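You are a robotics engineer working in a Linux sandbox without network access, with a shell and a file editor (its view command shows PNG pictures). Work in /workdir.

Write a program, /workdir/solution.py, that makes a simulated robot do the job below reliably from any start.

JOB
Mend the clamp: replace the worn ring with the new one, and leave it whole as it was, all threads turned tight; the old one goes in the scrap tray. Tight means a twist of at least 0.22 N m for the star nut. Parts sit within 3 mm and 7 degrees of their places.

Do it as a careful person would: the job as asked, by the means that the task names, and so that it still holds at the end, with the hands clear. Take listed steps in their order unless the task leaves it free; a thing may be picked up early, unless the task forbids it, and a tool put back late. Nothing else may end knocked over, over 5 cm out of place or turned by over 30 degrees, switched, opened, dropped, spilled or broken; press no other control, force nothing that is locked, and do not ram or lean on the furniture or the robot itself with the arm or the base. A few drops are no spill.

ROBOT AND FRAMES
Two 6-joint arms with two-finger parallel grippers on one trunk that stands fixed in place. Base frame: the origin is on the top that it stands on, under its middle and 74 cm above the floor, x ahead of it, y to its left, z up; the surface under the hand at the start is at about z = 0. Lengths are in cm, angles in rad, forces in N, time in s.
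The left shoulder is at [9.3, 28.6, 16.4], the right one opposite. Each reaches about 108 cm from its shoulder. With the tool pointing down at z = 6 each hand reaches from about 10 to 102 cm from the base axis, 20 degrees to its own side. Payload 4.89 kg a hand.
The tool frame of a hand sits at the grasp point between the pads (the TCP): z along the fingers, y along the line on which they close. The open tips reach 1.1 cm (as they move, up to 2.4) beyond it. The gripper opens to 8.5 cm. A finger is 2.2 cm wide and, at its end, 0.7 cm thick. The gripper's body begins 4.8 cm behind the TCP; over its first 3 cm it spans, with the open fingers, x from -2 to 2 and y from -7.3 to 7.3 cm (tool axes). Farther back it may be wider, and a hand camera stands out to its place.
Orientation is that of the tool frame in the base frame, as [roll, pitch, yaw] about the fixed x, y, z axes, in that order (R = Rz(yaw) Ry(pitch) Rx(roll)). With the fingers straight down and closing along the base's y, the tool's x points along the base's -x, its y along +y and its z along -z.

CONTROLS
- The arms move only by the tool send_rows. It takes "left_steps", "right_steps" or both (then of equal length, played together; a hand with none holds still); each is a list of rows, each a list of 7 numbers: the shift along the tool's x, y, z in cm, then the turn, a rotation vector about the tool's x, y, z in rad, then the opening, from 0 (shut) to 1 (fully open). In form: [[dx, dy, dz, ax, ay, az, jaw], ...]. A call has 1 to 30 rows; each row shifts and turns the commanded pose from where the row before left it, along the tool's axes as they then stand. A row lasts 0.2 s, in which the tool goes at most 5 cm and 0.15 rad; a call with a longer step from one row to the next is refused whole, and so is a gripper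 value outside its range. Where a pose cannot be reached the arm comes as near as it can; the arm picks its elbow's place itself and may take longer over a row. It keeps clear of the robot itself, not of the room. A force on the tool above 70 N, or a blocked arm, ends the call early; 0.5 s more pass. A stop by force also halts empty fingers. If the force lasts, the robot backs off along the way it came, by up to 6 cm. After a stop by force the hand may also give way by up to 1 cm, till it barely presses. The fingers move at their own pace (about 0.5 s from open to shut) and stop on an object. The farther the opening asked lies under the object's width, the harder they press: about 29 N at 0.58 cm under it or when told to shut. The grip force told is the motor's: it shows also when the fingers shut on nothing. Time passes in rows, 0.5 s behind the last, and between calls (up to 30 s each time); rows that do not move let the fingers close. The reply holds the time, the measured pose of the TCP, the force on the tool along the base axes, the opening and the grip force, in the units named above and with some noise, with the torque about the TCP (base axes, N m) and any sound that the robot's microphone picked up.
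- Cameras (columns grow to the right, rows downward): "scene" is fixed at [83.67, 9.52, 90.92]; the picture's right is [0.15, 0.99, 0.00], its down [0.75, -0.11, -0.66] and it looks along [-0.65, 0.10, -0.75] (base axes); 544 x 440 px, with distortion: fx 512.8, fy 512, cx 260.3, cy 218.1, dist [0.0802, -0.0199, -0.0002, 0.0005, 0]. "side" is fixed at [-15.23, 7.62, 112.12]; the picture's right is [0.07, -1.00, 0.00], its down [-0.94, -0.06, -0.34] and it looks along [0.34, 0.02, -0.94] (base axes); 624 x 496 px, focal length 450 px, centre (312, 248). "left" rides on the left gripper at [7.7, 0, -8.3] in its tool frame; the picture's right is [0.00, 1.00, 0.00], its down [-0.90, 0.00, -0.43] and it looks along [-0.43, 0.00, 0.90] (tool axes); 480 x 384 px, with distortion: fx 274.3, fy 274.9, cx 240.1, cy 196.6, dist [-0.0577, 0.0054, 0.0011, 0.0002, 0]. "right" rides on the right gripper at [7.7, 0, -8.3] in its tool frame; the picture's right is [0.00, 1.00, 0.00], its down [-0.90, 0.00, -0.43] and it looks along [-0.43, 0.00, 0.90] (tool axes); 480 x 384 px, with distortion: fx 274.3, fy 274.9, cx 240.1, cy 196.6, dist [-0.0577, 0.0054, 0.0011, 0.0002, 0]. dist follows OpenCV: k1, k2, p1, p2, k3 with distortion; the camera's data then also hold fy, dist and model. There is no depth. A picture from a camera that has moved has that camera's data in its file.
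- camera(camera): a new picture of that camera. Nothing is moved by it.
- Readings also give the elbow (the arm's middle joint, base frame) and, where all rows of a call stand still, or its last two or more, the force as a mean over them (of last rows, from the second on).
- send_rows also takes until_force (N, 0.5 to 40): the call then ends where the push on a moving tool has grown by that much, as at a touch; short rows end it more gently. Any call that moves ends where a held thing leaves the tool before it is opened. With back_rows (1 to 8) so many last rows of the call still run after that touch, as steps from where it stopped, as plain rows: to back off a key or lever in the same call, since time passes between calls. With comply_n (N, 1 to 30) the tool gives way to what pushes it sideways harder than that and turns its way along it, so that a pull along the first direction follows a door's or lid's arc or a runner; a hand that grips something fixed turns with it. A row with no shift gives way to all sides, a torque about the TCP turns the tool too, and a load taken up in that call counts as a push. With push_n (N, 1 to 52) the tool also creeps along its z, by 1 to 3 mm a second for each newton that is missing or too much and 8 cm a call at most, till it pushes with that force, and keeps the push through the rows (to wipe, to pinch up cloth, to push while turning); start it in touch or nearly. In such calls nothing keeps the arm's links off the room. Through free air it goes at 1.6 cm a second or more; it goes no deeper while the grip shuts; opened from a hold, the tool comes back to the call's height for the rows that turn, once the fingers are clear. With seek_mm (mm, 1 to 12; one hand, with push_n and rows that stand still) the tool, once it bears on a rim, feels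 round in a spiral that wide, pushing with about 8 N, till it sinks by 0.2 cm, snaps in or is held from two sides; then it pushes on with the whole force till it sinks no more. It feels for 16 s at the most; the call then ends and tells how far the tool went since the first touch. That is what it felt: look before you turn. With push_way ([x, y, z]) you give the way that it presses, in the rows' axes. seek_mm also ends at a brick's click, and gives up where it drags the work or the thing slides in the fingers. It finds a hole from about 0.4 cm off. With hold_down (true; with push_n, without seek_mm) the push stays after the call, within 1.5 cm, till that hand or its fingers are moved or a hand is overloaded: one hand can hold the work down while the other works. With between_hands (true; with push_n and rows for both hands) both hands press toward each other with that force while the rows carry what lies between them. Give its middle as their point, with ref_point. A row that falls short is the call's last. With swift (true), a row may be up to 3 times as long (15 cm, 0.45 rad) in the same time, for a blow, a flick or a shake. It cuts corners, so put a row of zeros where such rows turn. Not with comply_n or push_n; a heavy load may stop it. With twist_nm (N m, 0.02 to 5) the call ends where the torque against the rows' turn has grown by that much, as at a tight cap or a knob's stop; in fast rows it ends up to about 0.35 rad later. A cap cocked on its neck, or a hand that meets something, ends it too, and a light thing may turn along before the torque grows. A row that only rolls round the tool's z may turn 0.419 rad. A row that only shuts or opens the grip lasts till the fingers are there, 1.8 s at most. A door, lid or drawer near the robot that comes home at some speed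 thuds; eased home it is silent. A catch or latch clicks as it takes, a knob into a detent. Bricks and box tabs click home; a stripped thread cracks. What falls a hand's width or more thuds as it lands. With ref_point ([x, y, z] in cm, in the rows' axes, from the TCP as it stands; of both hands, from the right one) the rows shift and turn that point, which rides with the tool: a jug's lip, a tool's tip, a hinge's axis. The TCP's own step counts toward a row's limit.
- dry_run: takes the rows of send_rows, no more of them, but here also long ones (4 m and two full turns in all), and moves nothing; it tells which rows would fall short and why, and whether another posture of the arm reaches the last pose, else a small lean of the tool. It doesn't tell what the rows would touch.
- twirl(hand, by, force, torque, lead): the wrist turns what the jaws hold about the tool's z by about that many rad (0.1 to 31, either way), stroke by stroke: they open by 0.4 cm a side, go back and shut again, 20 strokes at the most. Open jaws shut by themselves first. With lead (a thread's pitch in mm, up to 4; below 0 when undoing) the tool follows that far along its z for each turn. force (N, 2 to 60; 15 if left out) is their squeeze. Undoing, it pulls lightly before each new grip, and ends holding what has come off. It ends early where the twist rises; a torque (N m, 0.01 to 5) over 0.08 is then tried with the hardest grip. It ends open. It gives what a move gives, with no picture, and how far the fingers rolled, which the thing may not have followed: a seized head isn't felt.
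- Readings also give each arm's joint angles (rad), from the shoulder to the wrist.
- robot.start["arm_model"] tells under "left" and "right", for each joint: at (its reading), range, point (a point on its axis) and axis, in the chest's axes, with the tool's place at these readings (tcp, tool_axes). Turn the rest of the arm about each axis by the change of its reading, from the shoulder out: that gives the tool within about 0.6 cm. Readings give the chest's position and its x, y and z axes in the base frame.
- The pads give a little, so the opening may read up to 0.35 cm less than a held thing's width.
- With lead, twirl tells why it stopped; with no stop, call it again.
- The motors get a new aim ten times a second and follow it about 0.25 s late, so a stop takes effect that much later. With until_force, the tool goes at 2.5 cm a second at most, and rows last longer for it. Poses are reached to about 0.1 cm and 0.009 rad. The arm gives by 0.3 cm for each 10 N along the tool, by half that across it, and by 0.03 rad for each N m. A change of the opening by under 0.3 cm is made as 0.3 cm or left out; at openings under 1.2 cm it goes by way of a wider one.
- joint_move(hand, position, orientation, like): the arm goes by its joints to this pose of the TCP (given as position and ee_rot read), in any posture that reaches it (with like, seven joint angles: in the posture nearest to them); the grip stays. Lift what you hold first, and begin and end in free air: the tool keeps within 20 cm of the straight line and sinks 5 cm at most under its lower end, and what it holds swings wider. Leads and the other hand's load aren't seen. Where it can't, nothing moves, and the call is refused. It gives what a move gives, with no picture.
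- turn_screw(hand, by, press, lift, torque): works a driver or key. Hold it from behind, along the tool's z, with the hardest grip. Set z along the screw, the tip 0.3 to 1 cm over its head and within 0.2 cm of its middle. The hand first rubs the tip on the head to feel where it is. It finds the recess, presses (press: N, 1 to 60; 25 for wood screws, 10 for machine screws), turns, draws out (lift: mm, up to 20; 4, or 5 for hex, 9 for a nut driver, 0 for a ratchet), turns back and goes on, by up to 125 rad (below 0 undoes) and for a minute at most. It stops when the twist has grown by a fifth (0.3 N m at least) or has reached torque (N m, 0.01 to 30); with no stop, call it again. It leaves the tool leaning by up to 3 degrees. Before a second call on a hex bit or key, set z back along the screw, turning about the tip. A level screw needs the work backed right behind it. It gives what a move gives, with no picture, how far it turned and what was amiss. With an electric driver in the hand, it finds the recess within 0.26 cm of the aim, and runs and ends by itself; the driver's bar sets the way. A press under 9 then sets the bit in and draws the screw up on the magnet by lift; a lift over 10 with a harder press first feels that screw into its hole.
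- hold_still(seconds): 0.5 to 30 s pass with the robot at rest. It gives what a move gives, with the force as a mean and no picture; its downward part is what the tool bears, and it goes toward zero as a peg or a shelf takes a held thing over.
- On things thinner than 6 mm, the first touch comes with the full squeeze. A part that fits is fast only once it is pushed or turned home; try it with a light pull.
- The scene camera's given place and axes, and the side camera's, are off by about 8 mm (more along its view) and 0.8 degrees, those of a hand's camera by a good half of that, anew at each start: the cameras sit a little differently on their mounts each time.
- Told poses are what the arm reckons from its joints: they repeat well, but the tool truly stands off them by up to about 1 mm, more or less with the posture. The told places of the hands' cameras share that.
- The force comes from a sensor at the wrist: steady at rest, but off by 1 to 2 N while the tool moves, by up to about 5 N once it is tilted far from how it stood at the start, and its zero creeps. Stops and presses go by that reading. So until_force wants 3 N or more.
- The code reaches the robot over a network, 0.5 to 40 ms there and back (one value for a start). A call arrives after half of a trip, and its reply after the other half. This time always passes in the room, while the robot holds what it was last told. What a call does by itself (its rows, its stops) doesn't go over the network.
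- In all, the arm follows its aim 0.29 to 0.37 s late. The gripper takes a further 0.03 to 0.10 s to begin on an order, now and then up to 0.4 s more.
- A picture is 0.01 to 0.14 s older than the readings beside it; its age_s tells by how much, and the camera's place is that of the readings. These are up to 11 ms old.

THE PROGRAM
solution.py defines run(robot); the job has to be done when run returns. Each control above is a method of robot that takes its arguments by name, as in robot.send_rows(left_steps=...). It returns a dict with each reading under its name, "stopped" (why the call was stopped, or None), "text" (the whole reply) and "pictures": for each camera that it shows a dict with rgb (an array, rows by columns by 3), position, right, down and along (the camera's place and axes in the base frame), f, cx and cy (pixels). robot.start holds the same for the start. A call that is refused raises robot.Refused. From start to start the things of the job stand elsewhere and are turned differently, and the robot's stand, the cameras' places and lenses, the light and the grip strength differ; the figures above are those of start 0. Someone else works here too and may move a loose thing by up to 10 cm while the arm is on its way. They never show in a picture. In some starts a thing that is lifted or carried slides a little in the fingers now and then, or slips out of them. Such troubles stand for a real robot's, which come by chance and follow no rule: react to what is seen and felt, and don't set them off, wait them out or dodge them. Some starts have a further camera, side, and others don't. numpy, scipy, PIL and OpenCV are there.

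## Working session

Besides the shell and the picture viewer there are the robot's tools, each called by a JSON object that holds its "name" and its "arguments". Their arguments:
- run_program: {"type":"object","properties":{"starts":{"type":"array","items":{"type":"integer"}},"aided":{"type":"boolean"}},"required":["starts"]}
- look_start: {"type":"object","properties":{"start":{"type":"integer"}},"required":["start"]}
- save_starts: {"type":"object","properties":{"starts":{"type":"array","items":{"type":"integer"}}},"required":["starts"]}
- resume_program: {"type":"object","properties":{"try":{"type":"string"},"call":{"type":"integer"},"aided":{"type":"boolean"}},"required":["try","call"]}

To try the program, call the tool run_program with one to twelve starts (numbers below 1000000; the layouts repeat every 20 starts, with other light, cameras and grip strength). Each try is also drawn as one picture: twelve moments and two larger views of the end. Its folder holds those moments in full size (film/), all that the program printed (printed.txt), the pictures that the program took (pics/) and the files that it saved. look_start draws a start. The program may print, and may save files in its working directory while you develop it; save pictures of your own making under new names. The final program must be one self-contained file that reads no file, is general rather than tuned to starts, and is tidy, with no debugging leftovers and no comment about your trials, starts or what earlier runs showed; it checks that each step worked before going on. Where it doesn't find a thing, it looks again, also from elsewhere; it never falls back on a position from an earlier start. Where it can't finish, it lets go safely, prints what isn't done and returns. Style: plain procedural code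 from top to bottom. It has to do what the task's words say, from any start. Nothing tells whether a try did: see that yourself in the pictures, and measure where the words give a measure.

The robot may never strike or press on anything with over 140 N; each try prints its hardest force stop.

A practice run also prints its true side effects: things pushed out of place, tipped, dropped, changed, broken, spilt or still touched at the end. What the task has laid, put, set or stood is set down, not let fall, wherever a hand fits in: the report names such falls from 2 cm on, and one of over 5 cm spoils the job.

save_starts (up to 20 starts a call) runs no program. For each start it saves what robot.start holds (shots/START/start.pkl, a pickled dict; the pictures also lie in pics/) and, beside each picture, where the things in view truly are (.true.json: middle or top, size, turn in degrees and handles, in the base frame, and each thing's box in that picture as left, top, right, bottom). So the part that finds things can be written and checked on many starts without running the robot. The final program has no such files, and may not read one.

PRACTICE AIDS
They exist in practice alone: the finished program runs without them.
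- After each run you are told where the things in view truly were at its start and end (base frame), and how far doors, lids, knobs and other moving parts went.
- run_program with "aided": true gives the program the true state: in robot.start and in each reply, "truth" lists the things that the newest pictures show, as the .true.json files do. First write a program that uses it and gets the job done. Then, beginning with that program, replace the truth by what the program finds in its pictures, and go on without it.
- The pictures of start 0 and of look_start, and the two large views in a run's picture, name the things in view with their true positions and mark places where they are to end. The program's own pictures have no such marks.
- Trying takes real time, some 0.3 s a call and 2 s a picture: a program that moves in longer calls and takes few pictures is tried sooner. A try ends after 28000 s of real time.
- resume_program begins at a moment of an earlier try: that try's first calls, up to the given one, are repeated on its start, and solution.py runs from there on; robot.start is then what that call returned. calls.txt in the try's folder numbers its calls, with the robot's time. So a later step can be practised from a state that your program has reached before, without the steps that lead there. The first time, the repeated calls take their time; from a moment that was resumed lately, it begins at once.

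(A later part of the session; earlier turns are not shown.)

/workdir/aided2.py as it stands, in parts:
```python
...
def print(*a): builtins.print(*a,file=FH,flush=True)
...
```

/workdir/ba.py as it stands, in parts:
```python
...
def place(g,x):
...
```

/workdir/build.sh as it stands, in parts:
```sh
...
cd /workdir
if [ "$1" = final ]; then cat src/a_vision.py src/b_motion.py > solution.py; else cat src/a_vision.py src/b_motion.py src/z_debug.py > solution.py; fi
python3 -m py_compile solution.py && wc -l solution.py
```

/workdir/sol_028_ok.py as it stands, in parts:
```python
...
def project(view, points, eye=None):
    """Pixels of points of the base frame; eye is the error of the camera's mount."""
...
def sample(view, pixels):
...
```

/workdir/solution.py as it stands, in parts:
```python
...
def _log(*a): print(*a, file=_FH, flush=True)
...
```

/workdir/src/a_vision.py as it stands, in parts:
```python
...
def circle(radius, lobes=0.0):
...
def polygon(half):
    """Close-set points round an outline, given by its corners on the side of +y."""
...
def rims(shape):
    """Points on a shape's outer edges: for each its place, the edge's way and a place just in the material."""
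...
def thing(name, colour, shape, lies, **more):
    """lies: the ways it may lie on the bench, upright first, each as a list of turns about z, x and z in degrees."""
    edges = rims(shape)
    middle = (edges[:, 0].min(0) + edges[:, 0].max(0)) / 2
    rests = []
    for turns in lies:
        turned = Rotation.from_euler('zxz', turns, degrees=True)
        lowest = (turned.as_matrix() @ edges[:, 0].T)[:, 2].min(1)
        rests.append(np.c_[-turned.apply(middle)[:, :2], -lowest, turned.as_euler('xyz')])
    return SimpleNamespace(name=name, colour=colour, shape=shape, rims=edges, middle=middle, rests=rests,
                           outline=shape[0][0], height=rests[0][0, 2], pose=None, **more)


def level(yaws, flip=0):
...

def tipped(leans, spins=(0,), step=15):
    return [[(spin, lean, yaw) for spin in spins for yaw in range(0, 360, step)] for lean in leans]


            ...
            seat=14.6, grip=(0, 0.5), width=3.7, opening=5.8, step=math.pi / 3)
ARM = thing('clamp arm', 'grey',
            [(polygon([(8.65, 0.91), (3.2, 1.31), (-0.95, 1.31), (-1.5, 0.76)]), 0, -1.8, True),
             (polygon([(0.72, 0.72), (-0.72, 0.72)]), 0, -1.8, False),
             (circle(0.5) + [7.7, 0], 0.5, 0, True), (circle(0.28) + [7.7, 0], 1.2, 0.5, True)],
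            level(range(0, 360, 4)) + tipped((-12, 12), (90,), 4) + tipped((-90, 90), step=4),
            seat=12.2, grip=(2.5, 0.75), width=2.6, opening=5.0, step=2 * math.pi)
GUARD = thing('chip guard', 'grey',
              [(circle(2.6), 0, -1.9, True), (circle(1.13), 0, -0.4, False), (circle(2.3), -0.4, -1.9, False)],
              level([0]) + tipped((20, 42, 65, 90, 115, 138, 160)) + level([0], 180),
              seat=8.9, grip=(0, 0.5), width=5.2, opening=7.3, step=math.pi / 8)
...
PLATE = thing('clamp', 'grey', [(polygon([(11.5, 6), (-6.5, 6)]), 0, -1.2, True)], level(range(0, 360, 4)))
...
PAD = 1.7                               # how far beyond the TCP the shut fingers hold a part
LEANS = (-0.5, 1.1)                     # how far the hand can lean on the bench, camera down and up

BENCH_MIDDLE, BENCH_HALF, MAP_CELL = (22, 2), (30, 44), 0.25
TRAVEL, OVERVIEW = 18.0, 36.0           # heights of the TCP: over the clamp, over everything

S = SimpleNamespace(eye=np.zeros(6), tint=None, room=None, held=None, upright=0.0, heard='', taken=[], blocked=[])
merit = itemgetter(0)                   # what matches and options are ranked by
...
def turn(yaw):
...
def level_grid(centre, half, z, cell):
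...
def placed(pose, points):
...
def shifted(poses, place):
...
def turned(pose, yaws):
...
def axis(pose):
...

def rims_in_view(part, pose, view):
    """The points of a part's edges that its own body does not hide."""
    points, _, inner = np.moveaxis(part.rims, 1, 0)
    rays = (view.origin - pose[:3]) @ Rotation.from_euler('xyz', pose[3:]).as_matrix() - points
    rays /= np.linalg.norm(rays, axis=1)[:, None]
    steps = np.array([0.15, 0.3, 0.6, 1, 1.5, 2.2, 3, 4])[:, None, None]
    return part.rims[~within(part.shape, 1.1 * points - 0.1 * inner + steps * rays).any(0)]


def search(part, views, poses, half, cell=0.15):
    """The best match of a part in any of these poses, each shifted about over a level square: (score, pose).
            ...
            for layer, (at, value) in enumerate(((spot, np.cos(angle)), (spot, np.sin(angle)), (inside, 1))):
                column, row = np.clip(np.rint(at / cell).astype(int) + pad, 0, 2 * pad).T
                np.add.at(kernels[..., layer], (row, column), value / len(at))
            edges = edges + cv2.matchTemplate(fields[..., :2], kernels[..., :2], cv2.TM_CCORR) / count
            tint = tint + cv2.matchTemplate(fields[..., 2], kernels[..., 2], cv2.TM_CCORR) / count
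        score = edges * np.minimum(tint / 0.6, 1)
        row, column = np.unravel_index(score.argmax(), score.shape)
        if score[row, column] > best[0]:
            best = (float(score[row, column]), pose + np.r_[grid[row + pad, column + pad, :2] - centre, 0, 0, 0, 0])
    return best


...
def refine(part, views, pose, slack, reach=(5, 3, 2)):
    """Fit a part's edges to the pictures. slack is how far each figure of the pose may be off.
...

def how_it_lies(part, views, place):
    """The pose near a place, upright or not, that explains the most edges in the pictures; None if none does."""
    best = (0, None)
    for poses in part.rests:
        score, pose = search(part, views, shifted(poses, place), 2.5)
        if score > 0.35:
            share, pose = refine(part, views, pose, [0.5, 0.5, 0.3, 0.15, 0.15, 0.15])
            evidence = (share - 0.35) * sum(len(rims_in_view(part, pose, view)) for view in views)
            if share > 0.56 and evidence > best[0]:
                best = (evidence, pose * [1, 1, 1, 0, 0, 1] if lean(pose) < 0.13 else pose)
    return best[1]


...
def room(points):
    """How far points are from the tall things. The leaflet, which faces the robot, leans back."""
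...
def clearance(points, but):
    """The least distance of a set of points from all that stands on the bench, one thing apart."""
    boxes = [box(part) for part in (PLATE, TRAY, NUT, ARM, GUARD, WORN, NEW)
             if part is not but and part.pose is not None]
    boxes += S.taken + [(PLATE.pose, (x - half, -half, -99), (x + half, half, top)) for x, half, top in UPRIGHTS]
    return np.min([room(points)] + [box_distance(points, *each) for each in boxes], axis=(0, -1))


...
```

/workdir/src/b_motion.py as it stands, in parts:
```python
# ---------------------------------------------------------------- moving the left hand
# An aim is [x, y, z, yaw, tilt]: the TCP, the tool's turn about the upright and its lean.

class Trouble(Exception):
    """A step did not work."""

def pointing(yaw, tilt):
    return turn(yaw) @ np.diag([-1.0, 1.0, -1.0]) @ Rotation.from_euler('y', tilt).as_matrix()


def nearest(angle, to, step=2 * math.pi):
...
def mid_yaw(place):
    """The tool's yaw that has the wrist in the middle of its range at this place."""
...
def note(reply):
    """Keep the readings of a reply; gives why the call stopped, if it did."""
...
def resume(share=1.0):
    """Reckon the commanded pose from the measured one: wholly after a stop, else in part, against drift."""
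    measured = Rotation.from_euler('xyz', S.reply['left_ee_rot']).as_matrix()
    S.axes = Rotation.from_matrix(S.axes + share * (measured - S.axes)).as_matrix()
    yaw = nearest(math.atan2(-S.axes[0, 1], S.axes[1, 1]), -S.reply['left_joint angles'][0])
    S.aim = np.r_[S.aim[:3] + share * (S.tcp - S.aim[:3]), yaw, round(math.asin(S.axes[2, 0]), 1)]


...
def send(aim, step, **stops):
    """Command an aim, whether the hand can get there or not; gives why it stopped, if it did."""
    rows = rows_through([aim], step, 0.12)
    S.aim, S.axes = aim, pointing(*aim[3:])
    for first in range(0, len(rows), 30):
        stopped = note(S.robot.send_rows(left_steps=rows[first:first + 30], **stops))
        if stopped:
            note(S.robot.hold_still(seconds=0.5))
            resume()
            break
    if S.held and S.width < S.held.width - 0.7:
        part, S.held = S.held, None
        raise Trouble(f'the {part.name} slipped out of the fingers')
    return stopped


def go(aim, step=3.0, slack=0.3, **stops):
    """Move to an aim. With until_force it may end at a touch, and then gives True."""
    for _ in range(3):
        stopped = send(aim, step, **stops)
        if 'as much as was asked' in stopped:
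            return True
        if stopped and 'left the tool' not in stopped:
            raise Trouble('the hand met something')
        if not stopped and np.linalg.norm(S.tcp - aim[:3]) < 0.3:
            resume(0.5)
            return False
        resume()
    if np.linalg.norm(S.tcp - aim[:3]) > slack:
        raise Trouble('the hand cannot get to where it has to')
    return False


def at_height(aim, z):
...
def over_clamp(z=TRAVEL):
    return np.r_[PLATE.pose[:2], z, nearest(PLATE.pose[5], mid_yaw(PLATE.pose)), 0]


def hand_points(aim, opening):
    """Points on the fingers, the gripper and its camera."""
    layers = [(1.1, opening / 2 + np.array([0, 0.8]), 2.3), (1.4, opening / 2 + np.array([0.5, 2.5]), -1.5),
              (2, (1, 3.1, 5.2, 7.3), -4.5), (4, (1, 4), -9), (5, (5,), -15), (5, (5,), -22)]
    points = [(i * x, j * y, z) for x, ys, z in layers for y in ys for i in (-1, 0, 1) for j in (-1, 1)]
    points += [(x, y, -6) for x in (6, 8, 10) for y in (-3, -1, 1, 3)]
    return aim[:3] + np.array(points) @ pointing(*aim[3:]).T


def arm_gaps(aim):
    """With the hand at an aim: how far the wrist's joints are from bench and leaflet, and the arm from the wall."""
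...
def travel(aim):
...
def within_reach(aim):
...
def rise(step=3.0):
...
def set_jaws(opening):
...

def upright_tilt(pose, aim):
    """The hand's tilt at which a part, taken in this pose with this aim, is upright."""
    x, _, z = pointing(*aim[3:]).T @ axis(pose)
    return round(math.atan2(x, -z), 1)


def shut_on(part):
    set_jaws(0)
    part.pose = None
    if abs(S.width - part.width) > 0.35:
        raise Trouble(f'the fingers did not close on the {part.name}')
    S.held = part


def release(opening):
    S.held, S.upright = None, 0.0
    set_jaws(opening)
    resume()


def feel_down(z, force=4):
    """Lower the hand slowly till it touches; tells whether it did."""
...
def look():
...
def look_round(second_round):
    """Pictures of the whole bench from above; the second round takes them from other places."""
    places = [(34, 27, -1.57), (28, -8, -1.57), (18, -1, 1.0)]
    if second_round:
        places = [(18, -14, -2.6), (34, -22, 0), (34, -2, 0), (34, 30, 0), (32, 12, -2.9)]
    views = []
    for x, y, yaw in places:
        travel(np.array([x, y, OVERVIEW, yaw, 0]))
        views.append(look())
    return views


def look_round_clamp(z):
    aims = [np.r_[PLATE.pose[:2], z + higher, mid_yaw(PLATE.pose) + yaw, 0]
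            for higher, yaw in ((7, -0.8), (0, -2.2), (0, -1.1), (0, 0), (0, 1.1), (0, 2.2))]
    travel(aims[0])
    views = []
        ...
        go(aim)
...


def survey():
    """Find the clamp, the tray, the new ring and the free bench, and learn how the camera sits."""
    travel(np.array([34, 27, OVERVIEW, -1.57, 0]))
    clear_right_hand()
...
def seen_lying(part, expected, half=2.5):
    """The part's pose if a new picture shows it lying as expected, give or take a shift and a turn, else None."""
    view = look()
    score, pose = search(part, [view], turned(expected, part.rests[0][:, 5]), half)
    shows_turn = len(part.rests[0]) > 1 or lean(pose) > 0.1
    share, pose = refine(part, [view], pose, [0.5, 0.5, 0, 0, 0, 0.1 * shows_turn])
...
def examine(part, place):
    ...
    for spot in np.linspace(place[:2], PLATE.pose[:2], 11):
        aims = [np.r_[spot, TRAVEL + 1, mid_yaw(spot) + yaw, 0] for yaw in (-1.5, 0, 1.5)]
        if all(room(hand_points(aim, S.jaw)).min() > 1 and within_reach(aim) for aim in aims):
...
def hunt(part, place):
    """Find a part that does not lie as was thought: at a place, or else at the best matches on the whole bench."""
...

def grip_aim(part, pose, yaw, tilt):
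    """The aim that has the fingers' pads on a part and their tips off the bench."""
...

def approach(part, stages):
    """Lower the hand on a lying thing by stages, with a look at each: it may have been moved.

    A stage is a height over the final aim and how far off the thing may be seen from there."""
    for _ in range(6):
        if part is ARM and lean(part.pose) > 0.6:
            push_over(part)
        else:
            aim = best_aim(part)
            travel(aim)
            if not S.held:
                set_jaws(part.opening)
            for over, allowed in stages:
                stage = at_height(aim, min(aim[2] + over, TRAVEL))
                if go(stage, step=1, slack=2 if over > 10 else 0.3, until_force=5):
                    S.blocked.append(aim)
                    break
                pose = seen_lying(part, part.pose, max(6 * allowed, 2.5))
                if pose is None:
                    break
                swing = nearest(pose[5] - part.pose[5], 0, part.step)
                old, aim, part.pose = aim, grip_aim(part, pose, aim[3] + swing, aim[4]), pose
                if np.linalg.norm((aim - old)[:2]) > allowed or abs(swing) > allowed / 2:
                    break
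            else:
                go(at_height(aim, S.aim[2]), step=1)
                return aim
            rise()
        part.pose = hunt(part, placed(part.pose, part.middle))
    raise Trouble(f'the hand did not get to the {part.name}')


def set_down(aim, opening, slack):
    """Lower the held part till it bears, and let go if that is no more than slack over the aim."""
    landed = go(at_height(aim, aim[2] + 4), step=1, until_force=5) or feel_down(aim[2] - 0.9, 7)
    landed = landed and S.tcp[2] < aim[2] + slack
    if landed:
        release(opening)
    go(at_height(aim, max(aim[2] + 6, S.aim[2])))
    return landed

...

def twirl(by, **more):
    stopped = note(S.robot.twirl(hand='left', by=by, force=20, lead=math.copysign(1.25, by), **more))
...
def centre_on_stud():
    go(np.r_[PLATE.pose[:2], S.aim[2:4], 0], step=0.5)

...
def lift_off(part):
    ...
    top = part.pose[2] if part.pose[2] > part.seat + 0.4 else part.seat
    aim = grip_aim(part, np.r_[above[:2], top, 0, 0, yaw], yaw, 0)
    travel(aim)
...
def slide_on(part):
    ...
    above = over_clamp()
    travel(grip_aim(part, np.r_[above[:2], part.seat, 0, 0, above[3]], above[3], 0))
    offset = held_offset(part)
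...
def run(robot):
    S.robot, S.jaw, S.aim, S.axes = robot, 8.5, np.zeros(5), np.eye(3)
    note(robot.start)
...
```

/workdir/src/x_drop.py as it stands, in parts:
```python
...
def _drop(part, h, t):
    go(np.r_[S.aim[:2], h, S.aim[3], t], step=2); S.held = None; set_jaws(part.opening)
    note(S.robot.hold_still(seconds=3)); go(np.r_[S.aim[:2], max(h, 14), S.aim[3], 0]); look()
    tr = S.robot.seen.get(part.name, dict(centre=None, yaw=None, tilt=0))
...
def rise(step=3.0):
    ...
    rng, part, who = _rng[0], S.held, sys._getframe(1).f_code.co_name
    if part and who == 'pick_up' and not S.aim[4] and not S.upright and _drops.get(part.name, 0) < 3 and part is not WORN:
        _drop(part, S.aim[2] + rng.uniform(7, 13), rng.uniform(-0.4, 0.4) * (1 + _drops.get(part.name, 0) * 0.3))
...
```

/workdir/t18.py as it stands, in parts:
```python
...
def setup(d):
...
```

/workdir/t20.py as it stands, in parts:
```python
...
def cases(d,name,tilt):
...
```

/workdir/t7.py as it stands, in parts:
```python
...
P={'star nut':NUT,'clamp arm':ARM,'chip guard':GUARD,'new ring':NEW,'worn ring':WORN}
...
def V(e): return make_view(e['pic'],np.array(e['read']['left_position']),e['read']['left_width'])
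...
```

View /workdir/g.png

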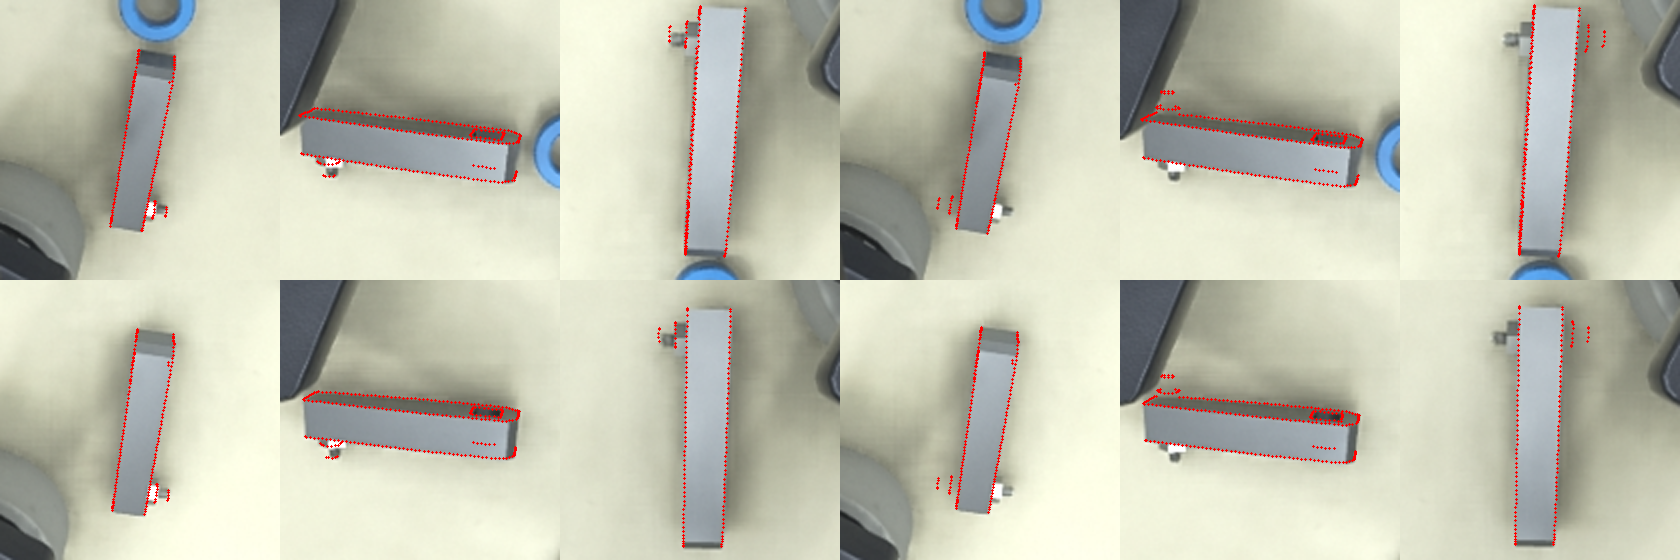

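```bash
cd /workdir && python3 - <<'EOF'
a=open('src/a_vision.py').read(); b=open('src/b_motion.py').read()
def rep(s, old, new, n=1):
    assert s.count(old)==n, (s.count(old), old)
    return s.replace(old,new)
# ---- vision
a=rep(a,'''    """lies: the ways it may lie on the bench, upright first, each as a list of turns about z, x and z in degrees."""
''','''    """lies: the ways it may lie on the bench, upright first, each as a list of turns about z, x and z in degrees.

    It may also lie upright on something low."""
''')
a=rep(a,"""    return SimpleNamespace(name=name, colour=colour, shape=shape, rims=edges, middle=middle, rests=rests,
""","""    rests.append(rests[0] + [0, 0, 1.5, 0, 0, 0])
    return SimpleNamespace(name=name, colour=colour, shape=shape, rims=edges, middle=middle, rests=rests,
""")
a=rep(a,"""def tipped(leans, spins=(0,), step=15):
    return [[(spin, lean, yaw) for spin in spins for yaw in range(0, 360, step)] for lean in leans]
""","""def tipped(leans, spins=(0,), step=15, sector=360):
    return [[(spin, lean, yaw) for spin in spins for yaw in range(first, first + sector, step)]
            for lean in leans for first in range(0, 360, sector)]
""")
a=rep(a,"""ARM = thing('clamp arm', 'grey',
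""","""SET_SCREW = thing('set screw', 'grey',
                  [(circle(0.5) + [7.7, 0], 0.5, 0, True), (circle(0.28) + [7.7, 0], 1.2, 0.5, True)], level([0]))
ARM = thing('clamp arm', 'grey',
""")
a=rep(a,"""             (polygon([(0.72, 0.72), (-0.72, 0.72)]), 0, -1.8, False),
             (circle(0.5) + [7.7, 0], 0.5, 0, True), (circle(0.28) + [7.7, 0], 1.2, 0.5, True)],
            level(range(0, 360, 4)) + tipped((-12, 12), (90,), 4) + tipped((-90, 90), step=4),
""","""             (polygon([(0.72, 0.72), (-0.72, 0.72)]), 0, -1.8, False), *SET_SCREW.shape],
            level(range(0, 360, 4)) + tipped((-12, 12), (90,), 4) + tipped((-90, 90), step=4, sector=120),
""")
a=rep(a,"""LEANS = (-0.5, 1.1)                     # how far the hand can lean on the bench, camera down and up
""","""LEANS = ((-0.5, -0.9), (1.1, 0.9))      # the least and the most tilt and roll of the hand on the bench
""")
a=rep(a,"held=None, upright=0.0, heard='', taken=[], blocked=[])","held=None, upright=np.zeros(2), heard='', blocked=[])")
a=rep(a,'''    """The pose near a place, upright or not, that explains the most edges in the pictures; None if none does."""
''','''    """The pose near a place, upright or not, that explains the most edges in the pictures; None if none does.

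    On its side the clamp arm looks much alike four ways round, but for its set screw."""
''')
a=rep(a,"""        if score > 0.35:
            share, pose = refine(part, views, pose, [0.5, 0.5, 0.3, 0.15, 0.15, 0.15])
            evidence = (share - 0.35) * sum(len(rims_in_view(part, pose, view)) for view in views)
""","""        if score > 0.25:
            share, pose = refine(part, views, pose, [0.5, 0.5, 0.3, 0.15, 0.15, 0.15])
            evidence = (share - 0.35) * sum(len(rims_in_view(part, pose, view)) for view in views)
            if part is ARM:
                evidence *= 1 + search(SET_SCREW, views, [pose], 0.2, 0.1)[0]
""")
a=rep(a,"""    boxes += S.taken + [(PLATE.pose""","""    boxes += [(PLATE.pose""")
# ---- motion
b=rep(b,"""# An aim is [x, y, z, yaw, tilt]: the TCP, the tool's turn about the upright and its lean.
""","""# An aim is [x, y, z, yaw, tilt, roll]: the TCP, the tool's turn about the upright and its lean about its y and x.
""")
b=rep(b,"""def pointing(yaw, tilt):
    return turn(yaw) @ np.diag([-1.0, 1.0, -1.0]) @ Rotation.from_euler('y', tilt).as_matrix()
""","""def pointing(yaw, tilt=0, roll=0):
    return turn(yaw) @ np.diag([-1.0, 1.0, -1.0]) @ Rotation.from_euler('xy', [roll, tilt]).as_matrix()


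def down_at(place, z, yaw):
    return np.r_[place[:2], z, yaw, 0, 0]
""")
b=rep(b,"""    S.aim = np.r_[S.aim[:3] + share * (S.tcp - S.aim[:3]), yaw, round(math.asin(S.axes[2, 0]), 1)]
""","""    S.aim = np.r_[S.aim[:3] + share * (S.tcp - S.aim[:3]), yaw, np.arcsin(S.axes[2, :2] * [1, -1]).round(1)]
""")
b=rep(b,"if S.held and S.width < S.held.width - 0.7:","if S.held and S.width < held_width(S.held) - 0.7:")
b=rep(b,"""        if stopped and 'left the tool' not in stopped:
""","""        if stopped and 'left the tool' not in stopped:
            S.blocked.append(aim)
""")
b=rep(b,"return np.r_[PLATE.pose[:2], z, nearest(PLATE.pose[5], mid_yaw(PLATE.pose)), 0]","return down_at(PLATE.pose, z, nearest(PLATE.pose[5], mid_yaw(PLATE.pose)))")
b=rep(b,"""              (2, (1, 3.1, 5.2, 7.3), -4.5), (4, (1, 4), -9), (5, (5,), -15), (5, (5,), -22)]
""","""              (2, (1, 3.1, 5.2, 7.3), -4.5), (4, (1, 4), -9)] + [(5, (1.6, 5), z) for z in range(-12, -26, -3)]
""")
b=rep(b,'''def upright_tilt(pose, aim):
    """The hand's tilt at which a part, taken in this pose with this aim, is upright."""
    x, _, z = pointing(*aim[3:]).T @ axis(pose)
    return round(math.atan2(x, -z), 1)
''','''def upright_lean(pose, aim):
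    """The hand's tilt and roll at which a part, taken in this pose with this aim, is upright."""
    x, y, z = pointing(*aim[3:]).T @ axis(pose)
    return np.round([math.atan2(x, -z), 0] if abs(y) < 0.7 else [0, -math.asin(y)], 1)


def held_width(part):
    return part.height if S.upright[1] else part.width
''')
b=rep(b,"if abs(S.width - part.width) > 0.35:","if abs(S.width - held_width(part)) > 0.35:")
b=rep(b,"S.held, S.upright = None, 0.0","S.held, S.upright = None, np.zeros(2)")
b=rep(b,"travel(np.array([x, y, OVERVIEW, yaw, 0]))","travel(down_at((x, y), OVERVIEW, yaw))")
b=rep(b,"aims = [np.r_[PLATE.pose[:2], z + higher, mid_yaw(PLATE.pose) + yaw, 0]","aims = [down_at(PLATE.pose, z + higher, mid_yaw(PLATE.pose) + yaw)")
b=rep(b,"travel(np.array([34, 27, OVERVIEW, -1.57, 0]))","travel(down_at((34, 27), OVERVIEW, -1.57))")
b=rep(b,"aims = [np.r_[spot, TRAVEL + 1, mid_yaw(spot) + yaw, 0] for","aims = [down_at(spot, TRAVEL + 1, mid_yaw(spot) + yaw) for")
i=b.index("def grip_aim("); j=b.index("def approach(")
b=b[:i]+'''def on_its_side(part, pose):
    return part is ARM and lean(pose) > 0.6


def grip_aim(part, pose, yaw, tilt=0, roll=0):
    """The aim that has the fingers' pads on a part and their tips off the bench."""
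    ahead, over = part.grip
    pad = placed(pose, np.array([ahead, 0, over - PAD]))
    lowest = 0.6 * math.cos(tilt + roll) + math.sin(abs(tilt)) + 1.6 * math.sin(abs(roll)) + 0.1
    pad[2] = max(pad[2] + 0.6 * on_its_side(part, pose), lowest)
    return np.r_[pad - PAD * pointing(yaw, tilt, roll)[:, 2], yaw, tilt, roll]


def hindrances(aim, near, swing=math.inf):
    """How often the hand has met something on its way to an aim like this one."""
    return sum(np.linalg.norm((aim - other)[:2]) < near and np.abs(aim - other)[3:].max() < swing
               for other in S.blocked)


def best_aim(part):
    """The aim at a lying thing that the arm reaches, that leaves room round the hand and lets it be set upright."""
    yaws = part.pose[5] + part.step * np.arange(-40, 41)
    if lean(part.pose) > 0.1 and part is not ARM:
        yaws = np.r_[yaws, math.atan2(*axis(part.pose)[1::-1]) + math.pi * np.arange(-2, 3)]
    wanted = part.pose[5] if part is GUARD else over_clamp()[3]
    options = []
    for yaw in yaws[np.abs(yaws - mid_yaw(part.pose)) < 2.9]:
        askew = abs(pointing(yaw)[:, 1] @ axis(part.pose))
        for tilt in (0,) if on_its_side(part, part.pose) else (0, 0.3, 0.6, LEANS[0][0]) if askew < 0.35 else ():
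            aim = grip_aim(part, part.pose, yaw, tilt)
            upright = upright_lean(part.pose, aim)
            unrighted = max(np.abs(upright - np.clip(upright, *LEANS)).max() - 0.3, 0)
            gap = min(clearance(hand_points(aim, part.opening), part), 2)
            cost = 5 * (abs(tilt) + (gap == 0) + hindrances(aim, 0.6, 0.6)) + 10 * (askew + unrighted)
            options.append((cost - gap + 0.05 * abs(yaw - wanted), aim))
    for _, aim in sorted(options, key=merit):
        if within_reach(aim):
            return aim
    raise Trouble(f'the {part.name} is out of reach')


'''+b[j:]
i=b.index("def approach("); j=b.index("def twirl(")
b=b[:i]+'''def approach(part, stages):
    """Lower the hand on a lying thing by stages, with a look at each: it may have been moved.

    A stage is a height over the final aim and how far off the thing may be seen from there.
    At the very bottom the camera of a leaning hand is too low to see it."""
    for _ in range(6):
        aim = best_aim(part)
        travel(aim)
        if not S.held:
            set_jaws(part.opening)
        for over, allowed in stages:
            if go(at_height(aim, min(aim[2] + over, TRAVEL)), step=1, slack=2 if over > 10 else 0.3, until_force=5):
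                S.blocked.append(aim)
                break
            pose = seen_lying(part, part.pose, max(6 * allowed, 2.5)) if over or not aim[4] else part.pose
            if pose is None:
                break
            swing = nearest(pose[5] - part.pose[5], 0, part.step)
            old, aim, part.pose = aim, grip_aim(part, pose, aim[3] + swing, aim[4]), pose
            if np.linalg.norm((aim - old)[:2]) > allowed or abs(swing) > allowed / 2:
                break
        else:
            go(at_height(aim, S.aim[2]), step=1)
            return aim
        rise()
        part.pose = hunt(part, placed(part.pose, part.middle))
    raise Trouble(f'the hand did not get to the {part.name}')


def set_down(aim, opening, slack):
    """Lower the held part till it bears, and let go if that is no more than slack over the aim.

    A rolled hand has a finger under the part, and draws it out along its length."""
    landed = go(at_height(aim, aim[2] + 4), step=1, until_force=5) or feel_down(aim[2] - 0.9, 7)
    landed = landed and S.tcp[2] < aim[2] + slack
    if landed and aim[5]:
        release(S.width + 0.6)
        go(S.aim - np.r_[3 * S.axes[:, 2], 0, 0, 0], step=0.3)
    elif landed:
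        release(opening)
    go(at_height(S.aim, max(aim[2] + 6, S.aim[2])))
    return landed


def free_spot(part, leaning):
    """The pose near the clamp, and the aim, to set the held part down with room all round."""
    rest = min((poses[0] for poses in part.rests), key=lambda pose: abs(lean(pose) - np.abs(S.upright - leaning).max()))
    spots = level_grid(PLATE.pose[:2], 30, 0, 1.5).reshape(-1, 1, 3)
    options = []
    for swing in (0, 0.8, -0.8, 1.57):
        yaw = over_clamp()[3] + swing
        pose = np.r_[0, 0, rest[2:5], yaw]
        aims = [grip_aim(part, pose, yaw, *each) for each in sorted({(0, 0), tuple(leaning)}, key=any)]
        hands = np.vstack([hand_points(aim, part.opening) for aim in aims])
        foot = clearance(spots + placed(pose, part.rims[::8, 0]) * [1, 1, 0], part)
        gap = np.minimum.reduce([clearance(spots + hands, part) - 2 - 2 * any(leaning), foot - 4, spots[:, 0, 0] - 4,
                                 np.linalg.norm(spots[:, 0], axis=1) - 15,
                                 np.linalg.norm((spots[:, 0] - S.pivot)[:, :2], axis=1) - 29])
        cost = (np.linalg.norm(spots[:, 0, :2] - PLATE.pose[:2], axis=1) - 10 * np.minimum(gap, 0)
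                - 2 * np.minimum(foot, 7) - 1.5 * np.minimum(room(spots[:, 0]), 14))
        options += [(cost[i] + 3 * abs(swing), shifted(pose, spots[i, 0]), shifted(np.array(aims), spots[i, 0]))
                    for i in np.argsort(cost)[:150]]
    for _, pose, aims in sorted(options, key=merit):
        if not hindrances(aims[-1], 7) and min(min(arm_gaps(aim)) for aim in aims) > 1.5 and all(map(within_reach, aims)):
            return pose, aims[-1]
    raise Trouble(f'there is no free place for the {part.name}')


def park(part):
    """Set the held part down on the bench, as nearly upright as the hand can lean.

    If it bears too early, something may lie under it; if it does so again elsewhere, it hangs low in the fingers."""
    for slack in (0.9, 3.5, 3.5):
        pose, aim = free_spot(part, np.clip(S.upright, *LEANS))
        travel(aim)
        if set_down(aim, part.opening, slack):
            part.pose = None if any(aim[4:]) else seen_lying(part, pose)
            rise()
            if part.pose is None:
                part.pose = hunt(part, placed(pose, part.middle))
            return
        S.blocked.append(aim)
    raise Trouble(f'the {part.name} could not be set down')


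def pick_up(part):
    """Take a part off the bench, upright. One that has fallen over, or needs a leaning hand, is first set down anew."""
    for _ in range(6):
        aim = approach(part, ((16, 2), (5, 0.8), (0, 0.3)))
        S.upright = upright_lean(part.pose, aim)
        shut_on(part)
        rise(step=2)
        if not aim[4] and not any(S.upright):
            return
        park(part)
    raise Trouble(f'the {part.name} cannot be taken upright')


'''+b[j:]
b=rep(b,"go(np.r_[PLATE.pose[:2], S.aim[2:4], 0], step=0.5)","go(down_at(PLATE.pose, *S.aim[2:4]), step=0.5)")
b=rep(b,"np.r_[above[:2], top, 0, 0, yaw], yaw, 0)","np.r_[above[:2], top, 0, 0, yaw], yaw)")
b=rep(b,"np.r_[above[:2], part.seat, 0, 0, above[3]], above[3], 0))","np.r_[above[:2], part.seat, 0, 0, above[3]], above[3]))")
b=rep(b,"robot, 8.5, np.zeros(5), np.eye(3)","robot, 8.5, np.zeros(6), np.eye(3)")
open('src/a_vision.py','w').write(a); open('src/b_motion.py','w').write(b)
EOF
./build.sh && awk 'length>120{print FILENAME": "FNR": "length}' src/a_vision.py src/b_motion.py
cat > t21.py <<'EOF'
from t20 import *
def job(a):
    d,name,tilt=a; L=setup(d); out=[]
    for i,t in cases(d,name,tilt)[:14]:
        views=[V(e) for e in L[i:i+3]]; t0=time.time(); y=how_it_lies(P[name],views,np.array(t['centre'])+[.5,-.5,0])
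        out.append(f"{d[-12:]} {name} {i} tilt {t['tilt']} yaw {t['yaw']} -> " + ('None' if y is None else f"err {np.linalg.norm(placed(y,P[name].middle)-t['centre']):.2f} lean {math.degrees(lean(y)):.0f} yaw {math.degrees(y[5]):.0f}") + (f" screw {search(SET_SCREW,views,[y],.2,.1)[0]:.2f}" if name=='clamp arm' and y is not None else '') + f" {time.time()-t0:.0f}s")
    return out
if __name__=='__main__':
    for o in Pool(2).imap(job,[('runs/029_start101','clamp arm',0),('runs/027_start107','clamp arm',0),('runs/029_start101','chip guard',0),('runs/029_start100','clamp arm',0),('runs/029_start104','clamp arm',0),('runs/029_start107','clamp arm',0)]): print('\n'.join(o))
EOF
timeout 570 python3 t21.py
```

```text
1204 solution.py
src/b_motion.py: 459: 122
029_start101 clamp arm 17 tilt 90 yaw -156.0 -> err 0.06 lean 91 yaw -156 screw 0.42 10s
029_start101 clamp arm 162 tilt 90 yaw -155.0 -> err 0.11 lean 90 yaw -155 screw 0.44 10s
029_start101 clamp arm 165 tilt 90 yaw -168.0 -> err 0.04 lean 90 yaw -168 screw 0.32 11s
029_start101 clamp arm 168 tilt 90 yaw -174.0 -> err 0.11 lean 90 yaw -174 screw 0.34 10s
029_start101 clamp arm 171 tilt 90 yaw 179.0 -> err 0.09 lean 90 yaw 179 screw 0.29 10s
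029_start101 clamp arm 174 tilt 90 yaw 166.0 -> err 1.25 lean 90 yaw 166 screw 0.40 10s
029_start101 clamp arm 177 tilt 90 yaw 153.0 -> err 1.18 lean 90 yaw 152 screw 0.36 10s
029_start101 clamp arm 181 tilt 90 yaw 153.0 -> err 1.19 lean 90 yaw 152 screw 0.35 9s
029_start101 clamp arm 187 tilt 90 yaw 153.0 -> err 0.18 lean 81 yaw 152 screw 0.32 9s
029_start101 clamp arm 190 tilt 90 yaw 165.0 -> err 0.15 lean 85 yaw 165 screw 0.39 9s
029_start101 clamp arm 193 tilt 90 yaw 177.0 -> err 0.18 lean 85 yaw 177 screw 0.45 11s
029_start101 clamp arm 196 tilt 90 yaw -168.0 -> err 0.07 lean 90 yaw -168 screw 0.37 10s
029_start101 clamp arm 199 tilt 90 yaw -155.0 -> err 0.08 lean 90 yaw -155 screw 0.39 10s
029_start101 clamp arm 202 tilt 90 yaw -138.0 -> err 0.06 lean 90 yaw -138 screw 0.39 10s
027_start107 clamp arm 23 tilt 90 yaw -108.0 -> err 1.33 lean 87 yaw 72 screw 0.50 10s
029_start101 chip guard 72 tilt 0 yaw -86.0 -> err 0.05 lean 0 yaw 4 3s
029_start101 chip guard 80 tilt 0 yaw -82.0 -> err 0.06 lean 0 yaw 12 3s
029_start101 chip guard 94 tilt 180 yaw -13.0 -> err 0.03 lean 179 yaw 0 3s
029_start101 chip guard 100 tilt 90 yaw -134.0 -> err 0.08 lean 89 yaw -134 3s
029_start101 chip guard 109 tilt 90 yaw -134.0 -> err 0.09 lean 90 yaw -134 3s
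029_start101 chip guard 123 tilt 90 yaw -134.0 -> err 0.10 lean 90 yaw -134 3s
029_start101 chip guard 154 tilt 0 yaw 136.0 -> err 0.04 lean 0 yaw -7 4s
029_start100 clamp arm 130 tilt 0 yaw -90.0 -> err 0.08 lean 0 yaw -90 screw 0.53 10s
029_start100 clamp arm 138 tilt 0 yaw -97.0 -> err 0.05 lean 11 yaw -97 screw 0.44 10s
029_start100 clamp arm 158 tilt 0 yaw -90.0 -> err 0.03 lean 0 yaw -90 screw 0.44 9s
029_start104 clamp arm 108 tilt 0 yaw -90.0 -> err 0.11 lean 0 yaw -90 screw 0.50 10s
029_start104 clamp arm 116 tilt 0 yaw -80.0 -> err 0.09 lean 0 yaw -80 screw 0.48 10s
029_start107 clamp arm 98 tilt 0 yaw -91.0 -> err 0.10 lean 0 yaw -92 screw 0.47 9s
029_start107 clamp arm 106 tilt 0 yaw -92.0 -> err 0.08 lean 0 yaw -92 screw 0.50 10s
029_start107 clamp arm 114 tilt 0 yaw -107.0 -> err 0.08 lean 9 yaw -107 screw 0.49 10s
```

```bash
cd /workdir && cat > t22.py <<'EOF'
from t20 import *
def contrast(views,pose):
    pts=placed(pose,level_grid((7.7,0),0.45,0.95,0.15))
    return [float(np.ptp(sample(v,project(v,pts)).mean(-1))) for v in views]
def contrast2(views,pose):
    c=placed(pose,np.array([7.7,0,0.9])); pts=level_grid(c[:2],0.35,c[2],0.07)
    return [float(np.ptp(sample(v,project(v,pts)).mean(-1))) for v in views]
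def job(a):
    d,name,tilt=a; L=setup(d); out=[]
    for i,t in cases(d,name,tilt)[:20]:
        views=[V(e) for e in L[i:i+3]]; R=[]
        for poses in ARM.rests[3:9]:
            s,x=search(ARM,views,shifted(poses,np.array(t['centre'])),2.5)
            if s<.35: continue
            q,y=refine(ARM,views,x,[.5,.5,.3,.15,.15,.15])
            ok=np.linalg.norm(placed(y,ARM.middle)-t['centre'])<.5 and abs(nearest(y[5],math.radians(t['yaw']))-math.radians(t['yaw']))<.3
            if q>.56: R.append(f"{'OK' if ok else '--'} q{q:.2f} {np.array(contrast2(views,y))}")
        out.append(f"{d[-3:]} {i} "+' | '.join(sorted(R)[::-1]))
    return out
if __name__=='__main__':
    for o in Pool(2).imap(job,[('runs/029_start101','clamp arm',60),('runs/027_start107','clamp arm',60)]): print('\n'.join(o))
EOF
timeout 570 python3 t22.py
```

```text
101 17 OK q0.85 [0.81 0.9  0.6 ] | -- q0.83 [0.18 0.08 0.13] | -- q0.82 [0.1  0.27 0.22] | -- q0.81 [0.2  0.31 0.2 ]
101 162 OK q0.85 [0.52 0.82 0.66] | -- q0.83 [0.16 0.26 0.22] | -- q0.82 [0.2  0.33 0.24] | -- q0.79 [0.14 0.12 0.15]
101 165 OK q0.85 [0.85 0.76 0.64] | -- q0.81 [0.17 0.25 0.19] | -- q0.77 [0.23 0.43 0.19] | -- q0.77 [0.05 0.12 0.12]
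101 168 OK q0.86 [0.72 0.88 0.7 ] | -- q0.80 [0.19 0.29 0.19] | -- q0.77 [0.23 0.41 0.16] | -- q0.77 [0.04 0.05 0.08]
101 171 OK q0.84 [0.88 0.73 0.62] | -- q0.80 [0.19 0.22 0.17] | -- q0.73 [0.27 0.43 0.17] | -- q0.72 [0.05 0.06 0.07] | -- q0.71 [0.27 0.42 0.17] | -- q0.71 [0.05 0.06 0.07]
101 174 OK q0.92 [0.58 0.83 0.83] | -- q0.89 [0.27 0.27 0.17] | -- q0.76 [0.3  0.16 0.07] | -- q0.75 [0.74 0.7  0.25]
101 177 OK q0.90 [0.8  0.81 0.46] | -- q0.84 [0.36 0.33 0.19] | -- q0.70 [0.88 0.57 0.11] | -- q0.67 [0.29 0.16 0.09]
101 181 OK q0.90 [0.79 0.76 0.92] | -- q0.86 [0.38 0.34 0.16] | -- q0.69 [0.9  0.6  0.11] | -- q0.67 [0.3  0.18 0.08]
101 187 OK q0.70 [0.63 0.7  0.59] | -- q0.66 [0.07 0.05 0.15] | -- q0.65 [0.28 0.25 0.27] | -- q0.64 [0.5  0.29 0.04]
101 190 OK q0.77 [0.53 0.75 0.47] | -- q0.77 [0.26 0.27 0.05] | -- q0.73 [0.13 0.16 0.15] | -- q0.73 [0.07 0.05 0.12]
101 193 OK q0.71 [0.57 0.64 0.46] | -- q0.68 [0.22 0.27 0.07] | -- q0.68 [0.17 0.21 0.09] | -- q0.68 [0.08 0.04 0.11] | -- q0.68 [0.08 0.04 0.11] | -- q0.59 [0.05 0.05 0.02]
101 196 OK q0.88 [0.66 0.63 0.44] | -- q0.85 [0.13 0.26 0.15] | -- q0.81 [0.16 0.28 0.14] | -- q0.78 [0.11 0.05 0.14]
101 199 OK q0.77 [0.68 0.97 0.66] | -- q0.79 [0.12 0.24 0.16] | -- q0.75 [0.21 0.09 0.16] | -- q0.72 [0.18 0.29 0.13]
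101 202 OK q0.71 [0.52 0.65 0.6 ] | -- q0.67 [0.21 0.35 0.19] | -- q0.67 [0.14 0.19 0.23] | -- q0.65 [0.25 0.16 0.14]
101 205 OK q0.80 [0.4  0.57 0.48] | OK q0.80 [0.4  0.56 0.48] | -- q0.79 [0.19 0.61 0.3 ] | -- q0.77 [0.19 0.6  0.3 ] | -- q0.68 [0.44 0.16 0.14] | -- q0.65 [0.17 0.29 0.22]
101 209 OK q0.80 [0.52 0.61 0.47] | OK q0.80 [0.52 0.61 0.45] | -- q0.77 [0.23 0.56 0.31] | -- q0.77 [0.23 0.56 0.3 ] | -- q0.70 [0.41 0.13 0.13] | -- q0.65 [0.18 0.26 0.21]
101 215 OK q0.77 [0.56 0.7  0.7 ] | OK q0.77 [0.56 0.7  0.7 ] | -- q0.73 [0.24 0.5  0.3 ] | -- q0.68 [0.36 0.13 0.12] | -- q0.68 [0.13 0.26 0.18] | -- q0.65 [0.16 0.37 0.28]
107 23 OK q0.69 [0.74 0.67 0.74] | -- q0.72 [0.25 0.44 0.38] | -- q0.71 [0.15 0.07 0.12] | -- q0.69 [0.34 0.34 0.36]
```

```bash
cd /workdir && python3 - <<'EOF'
a=open('src/a_vision.py').read(); b=open('src/b_motion.py').read()
def rep(s, old, new, n=1):
    assert s.count(old)==n, (s.count(old), old)
    return s.replace(old,new)
a=rep(a,"""SET_SCREW = thing('set screw', 'grey',
                  [(circle(0.5) + [7.7, 0], 0.5, 0, True), (circle(0.28) + [7.7, 0], 1.2, 0.5, True)], level([0]))
""","")
a=rep(a,"""0, -1.8, False), *SET_SCREW.shape],
""","""0, -1.8, False),
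             (circle(0.5) + [7.7, 0], 0.5, 0, True), (circle(0.28) + [7.7, 0], 1.2, 0.5, True)],
""")
a=rep(a,'''def how_it_lies(part, views, place):
    """The pose near a place, upright or not, that explains the most edges in the pictures; None if none does.

    On its side the clamp arm looks much alike four ways round, but for its set screw."""
''','''def set_screw_contrast(views, pose):
    """On its side the clamp arm looks alike four ways round, but for its set screw: how clearly that shows."""
    screw = placed(pose, np.array([7.7, 0, 0.9]))
    patch = level_grid(screw[:2], 0.35, screw[2], 0.07)
    return min(np.ptp(sample(view, project(view, patch)).mean(-1)) for view in views)


def how_it_lies(part, views, place):
    """The pose near a place, upright or not, that explains the most edges in the pictures; None if none does."""
''')
a=rep(a,"""            if part is ARM:
                evidence *= 1 + search(SET_SCREW, views, [pose], 0.2, 0.1)[0]
""","""            if on_its_side(part, pose):
                evidence *= min(0.4 + set_screw_contrast(views, pose), 1)
""")
side='''def on_its_side(part, pose):
    return part is ARM and lean(pose) > 0.6


'''
b=rep(b,side,"")
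a=rep(a,"def rims_in_view(",side+"def rims_in_view(")
b=rep(b,"""    score, pose = search(part, [view], turned(expected, part.rests[0][:, 5]), half)
""","""    score, pose = search(part, [view], turned(expected, part.rests[0][:, 5] if lean(expected) < 0.6 else [0]), half)
""")
b=rep(b,"""        if not hindrances(aims[-1], 7) and min(min(arm_gaps(aim)) for aim in aims) > 1.5 and all(map(within_reach, aims)):
""","""        clear = not hindrances(aims[-1], 7) and all(min(arm_gaps(aim)) > 1.5 for aim in aims)
        if clear and all(within_reach(aim) for aim in aims):
""")
open('src/a_vision.py','w').write(a); open('src/b_motion.py','w').write(b)
x=open('src/x_drop.py').read()
x=x.replace("go(np.r_[S.aim[:2], h, S.aim[3], t], step=2)","go(np.r_[S.aim[:2], h, S.aim[3], t, 0], step=2)").replace("max(h, 14), S.aim[3], 0])","max(h, 14), S.aim[3], 0, 0])").replace("not S.upright and","not any(S.upright) and").replace(", 0, 0, 0])\n        _drop(part, 18",", 0, 0, 0, 0])\n        _drop(part, 18")
open('src/x_drop.py','w').write(x)
open('src/x_side.py','w').write('''
# ---- arm on its side experiment
_rise, _n = rise, []
def rise(step=3.0):
    part, who = S.held, sys._getframe(1).f_code.co_name
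    if part is ARM and who == 'pick_up' and not any(S.upright) and len(_n) < 2:
        rng = np.random.default_rng(int(abs(S.eye[0]) * 1e6) + len(_n)); sign = (-1) ** (len(_n) + int(abs(S.eye[0]) * 1e6)); _n.append(1)
        _rise(step)
        S.upright = np.array([0, sign * 1.2]); S.held = None
        pose, aim = free_spot(ARM, S.upright); S.upright = np.zeros(2)
        travel(aim); go(at_height(aim, 6.8)); set_jaws(5); note(S.robot.hold_still(seconds=2))
        go(S.aim - np.r_[3 * S.axes[:, 2], 0, 0, 0]); go(at_height(S.aim, 18)); go(down_at(S.aim, 18, S.aim[3])); look()
        tr = S.robot.seen.get(part.name); print('DROP', tr['centre'], tr['yaw'], tr['tilt']); _log('DROP', part.name, tr['centre'], tr['yaw'], tr['tilt'])
        S.held = part; set_jaws(0)
    _rise(step)
''')
EOF
sed -i 's/ + (f" screw.*else .."*) + f/ + f/' t21.py; python3 - <<'EOF'
import re
s=open('/workdir/t21.py').read()
s=re.sub(r' \+ \(f" screw.*?else \'\'\)','',s); open('/workdir/t21.py','w').write(s)
EOF
./build.sh && cat src/x_side.py >> solution.py; awk 'length>120{print FILENAME": "FNR": "length}' src/a_vision.py src/b_motion.py; timeout 570 python3 t21.py
```

```text
1209 solution.py
029_start101 clamp arm 17 tilt 90 yaw -156.0 -> err 0.06 lean 91 yaw -156 11s
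029_start101 clamp arm 162 tilt 90 yaw -155.0 -> err 0.11 lean 90 yaw -155 10s
029_start101 clamp arm 165 tilt 90 yaw -168.0 -> err 0.04 lean 90 yaw -168 10s
029_start101 clamp arm 168 tilt 90 yaw -174.0 -> err 0.11 lean 90 yaw -174 10s
029_start101 clamp arm 171 tilt 90 yaw 179.0 -> err 0.09 lean 90 yaw 179 10s
029_start101 clamp arm 174 tilt 90 yaw 166.0 -> err 0.07 lean 90 yaw 165 10s
029_start101 clamp arm 177 tilt 90 yaw 153.0 -> err 0.06 lean 90 yaw 152 10s
029_start101 clamp arm 181 tilt 90 yaw 153.0 -> err 0.06 lean 90 yaw 152 9s
029_start101 clamp arm 187 tilt 90 yaw 153.0 -> err 0.18 lean 81 yaw 152 10s
029_start101 clamp arm 190 tilt 90 yaw 165.0 -> err 0.15 lean 85 yaw 165 10s
029_start101 clamp arm 193 tilt 90 yaw 177.0 -> err 0.18 lean 85 yaw 177 11s
029_start101 clamp arm 196 tilt 90 yaw -168.0 -> err 0.07 lean 90 yaw -168 10s
029_start101 clamp arm 199 tilt 90 yaw -155.0 -> err 0.08 lean 90 yaw -155 10s
029_start101 clamp arm 202 tilt 90 yaw -138.0 -> err 0.06 lean 90 yaw -138 10s
027_start107 clamp arm 23 tilt 90 yaw -108.0 -> err 0.14 lean 93 yaw -109 10s
029_start101 chip guard 72 tilt 0 yaw -86.0 -> err 0.05 lean 0 yaw 4 3s
029_start101 chip guard 80 tilt 0 yaw -82.0 -> err 0.06 lean 0 yaw 12 3s
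029_start101 chip guard 94 tilt 180 yaw -13.0 -> err 0.03 lean 179 yaw 0 3s
029_start101 chip guard 100 tilt 90 yaw -134.0 -> err 0.08 lean 89 yaw -134 3s
029_start101 chip guard 109 tilt 90 yaw -134.0 -> err 0.09 lean 90 yaw -134 3s
029_start101 chip guard 123 tilt 90 yaw -134.0 -> err 0.10 lean 90 yaw -134 3s
029_start101 chip guard 154 tilt 0 yaw 136.0 -> err 0.04 lean 0 yaw -7 3s
029_start100 clamp arm 130 tilt 0 yaw -90.0 -> err 0.08 lean 0 yaw -90 11s
029_start100 clamp arm 138 tilt 0 yaw -97.0 -> err 0.05 lean 11 yaw -97 10s
029_start100 clamp arm 158 tilt 0 yaw -90.0 -> err 0.03 lean 0 yaw -90 10s
029_start104 clamp arm 108 tilt 0 yaw -90.0 -> err 0.11 lean 0 yaw -90 10s
029_start104 clamp arm 116 tilt 0 yaw -80.0 -> err 0.09 lean 0 yaw -80 10s
029_start107 clamp arm 98 tilt 0 yaw -91.0 -> err 0.10 lean 0 yaw -92 10s
029_start107 clamp arm 106 tilt 0 yaw -92.0 -> err 0.08 lean 0 yaw -92 10s
029_start107 clamp arm 114 tilt 0 yaw -107.0 -> err 0.08 lean 9 yaw -107 10s
```

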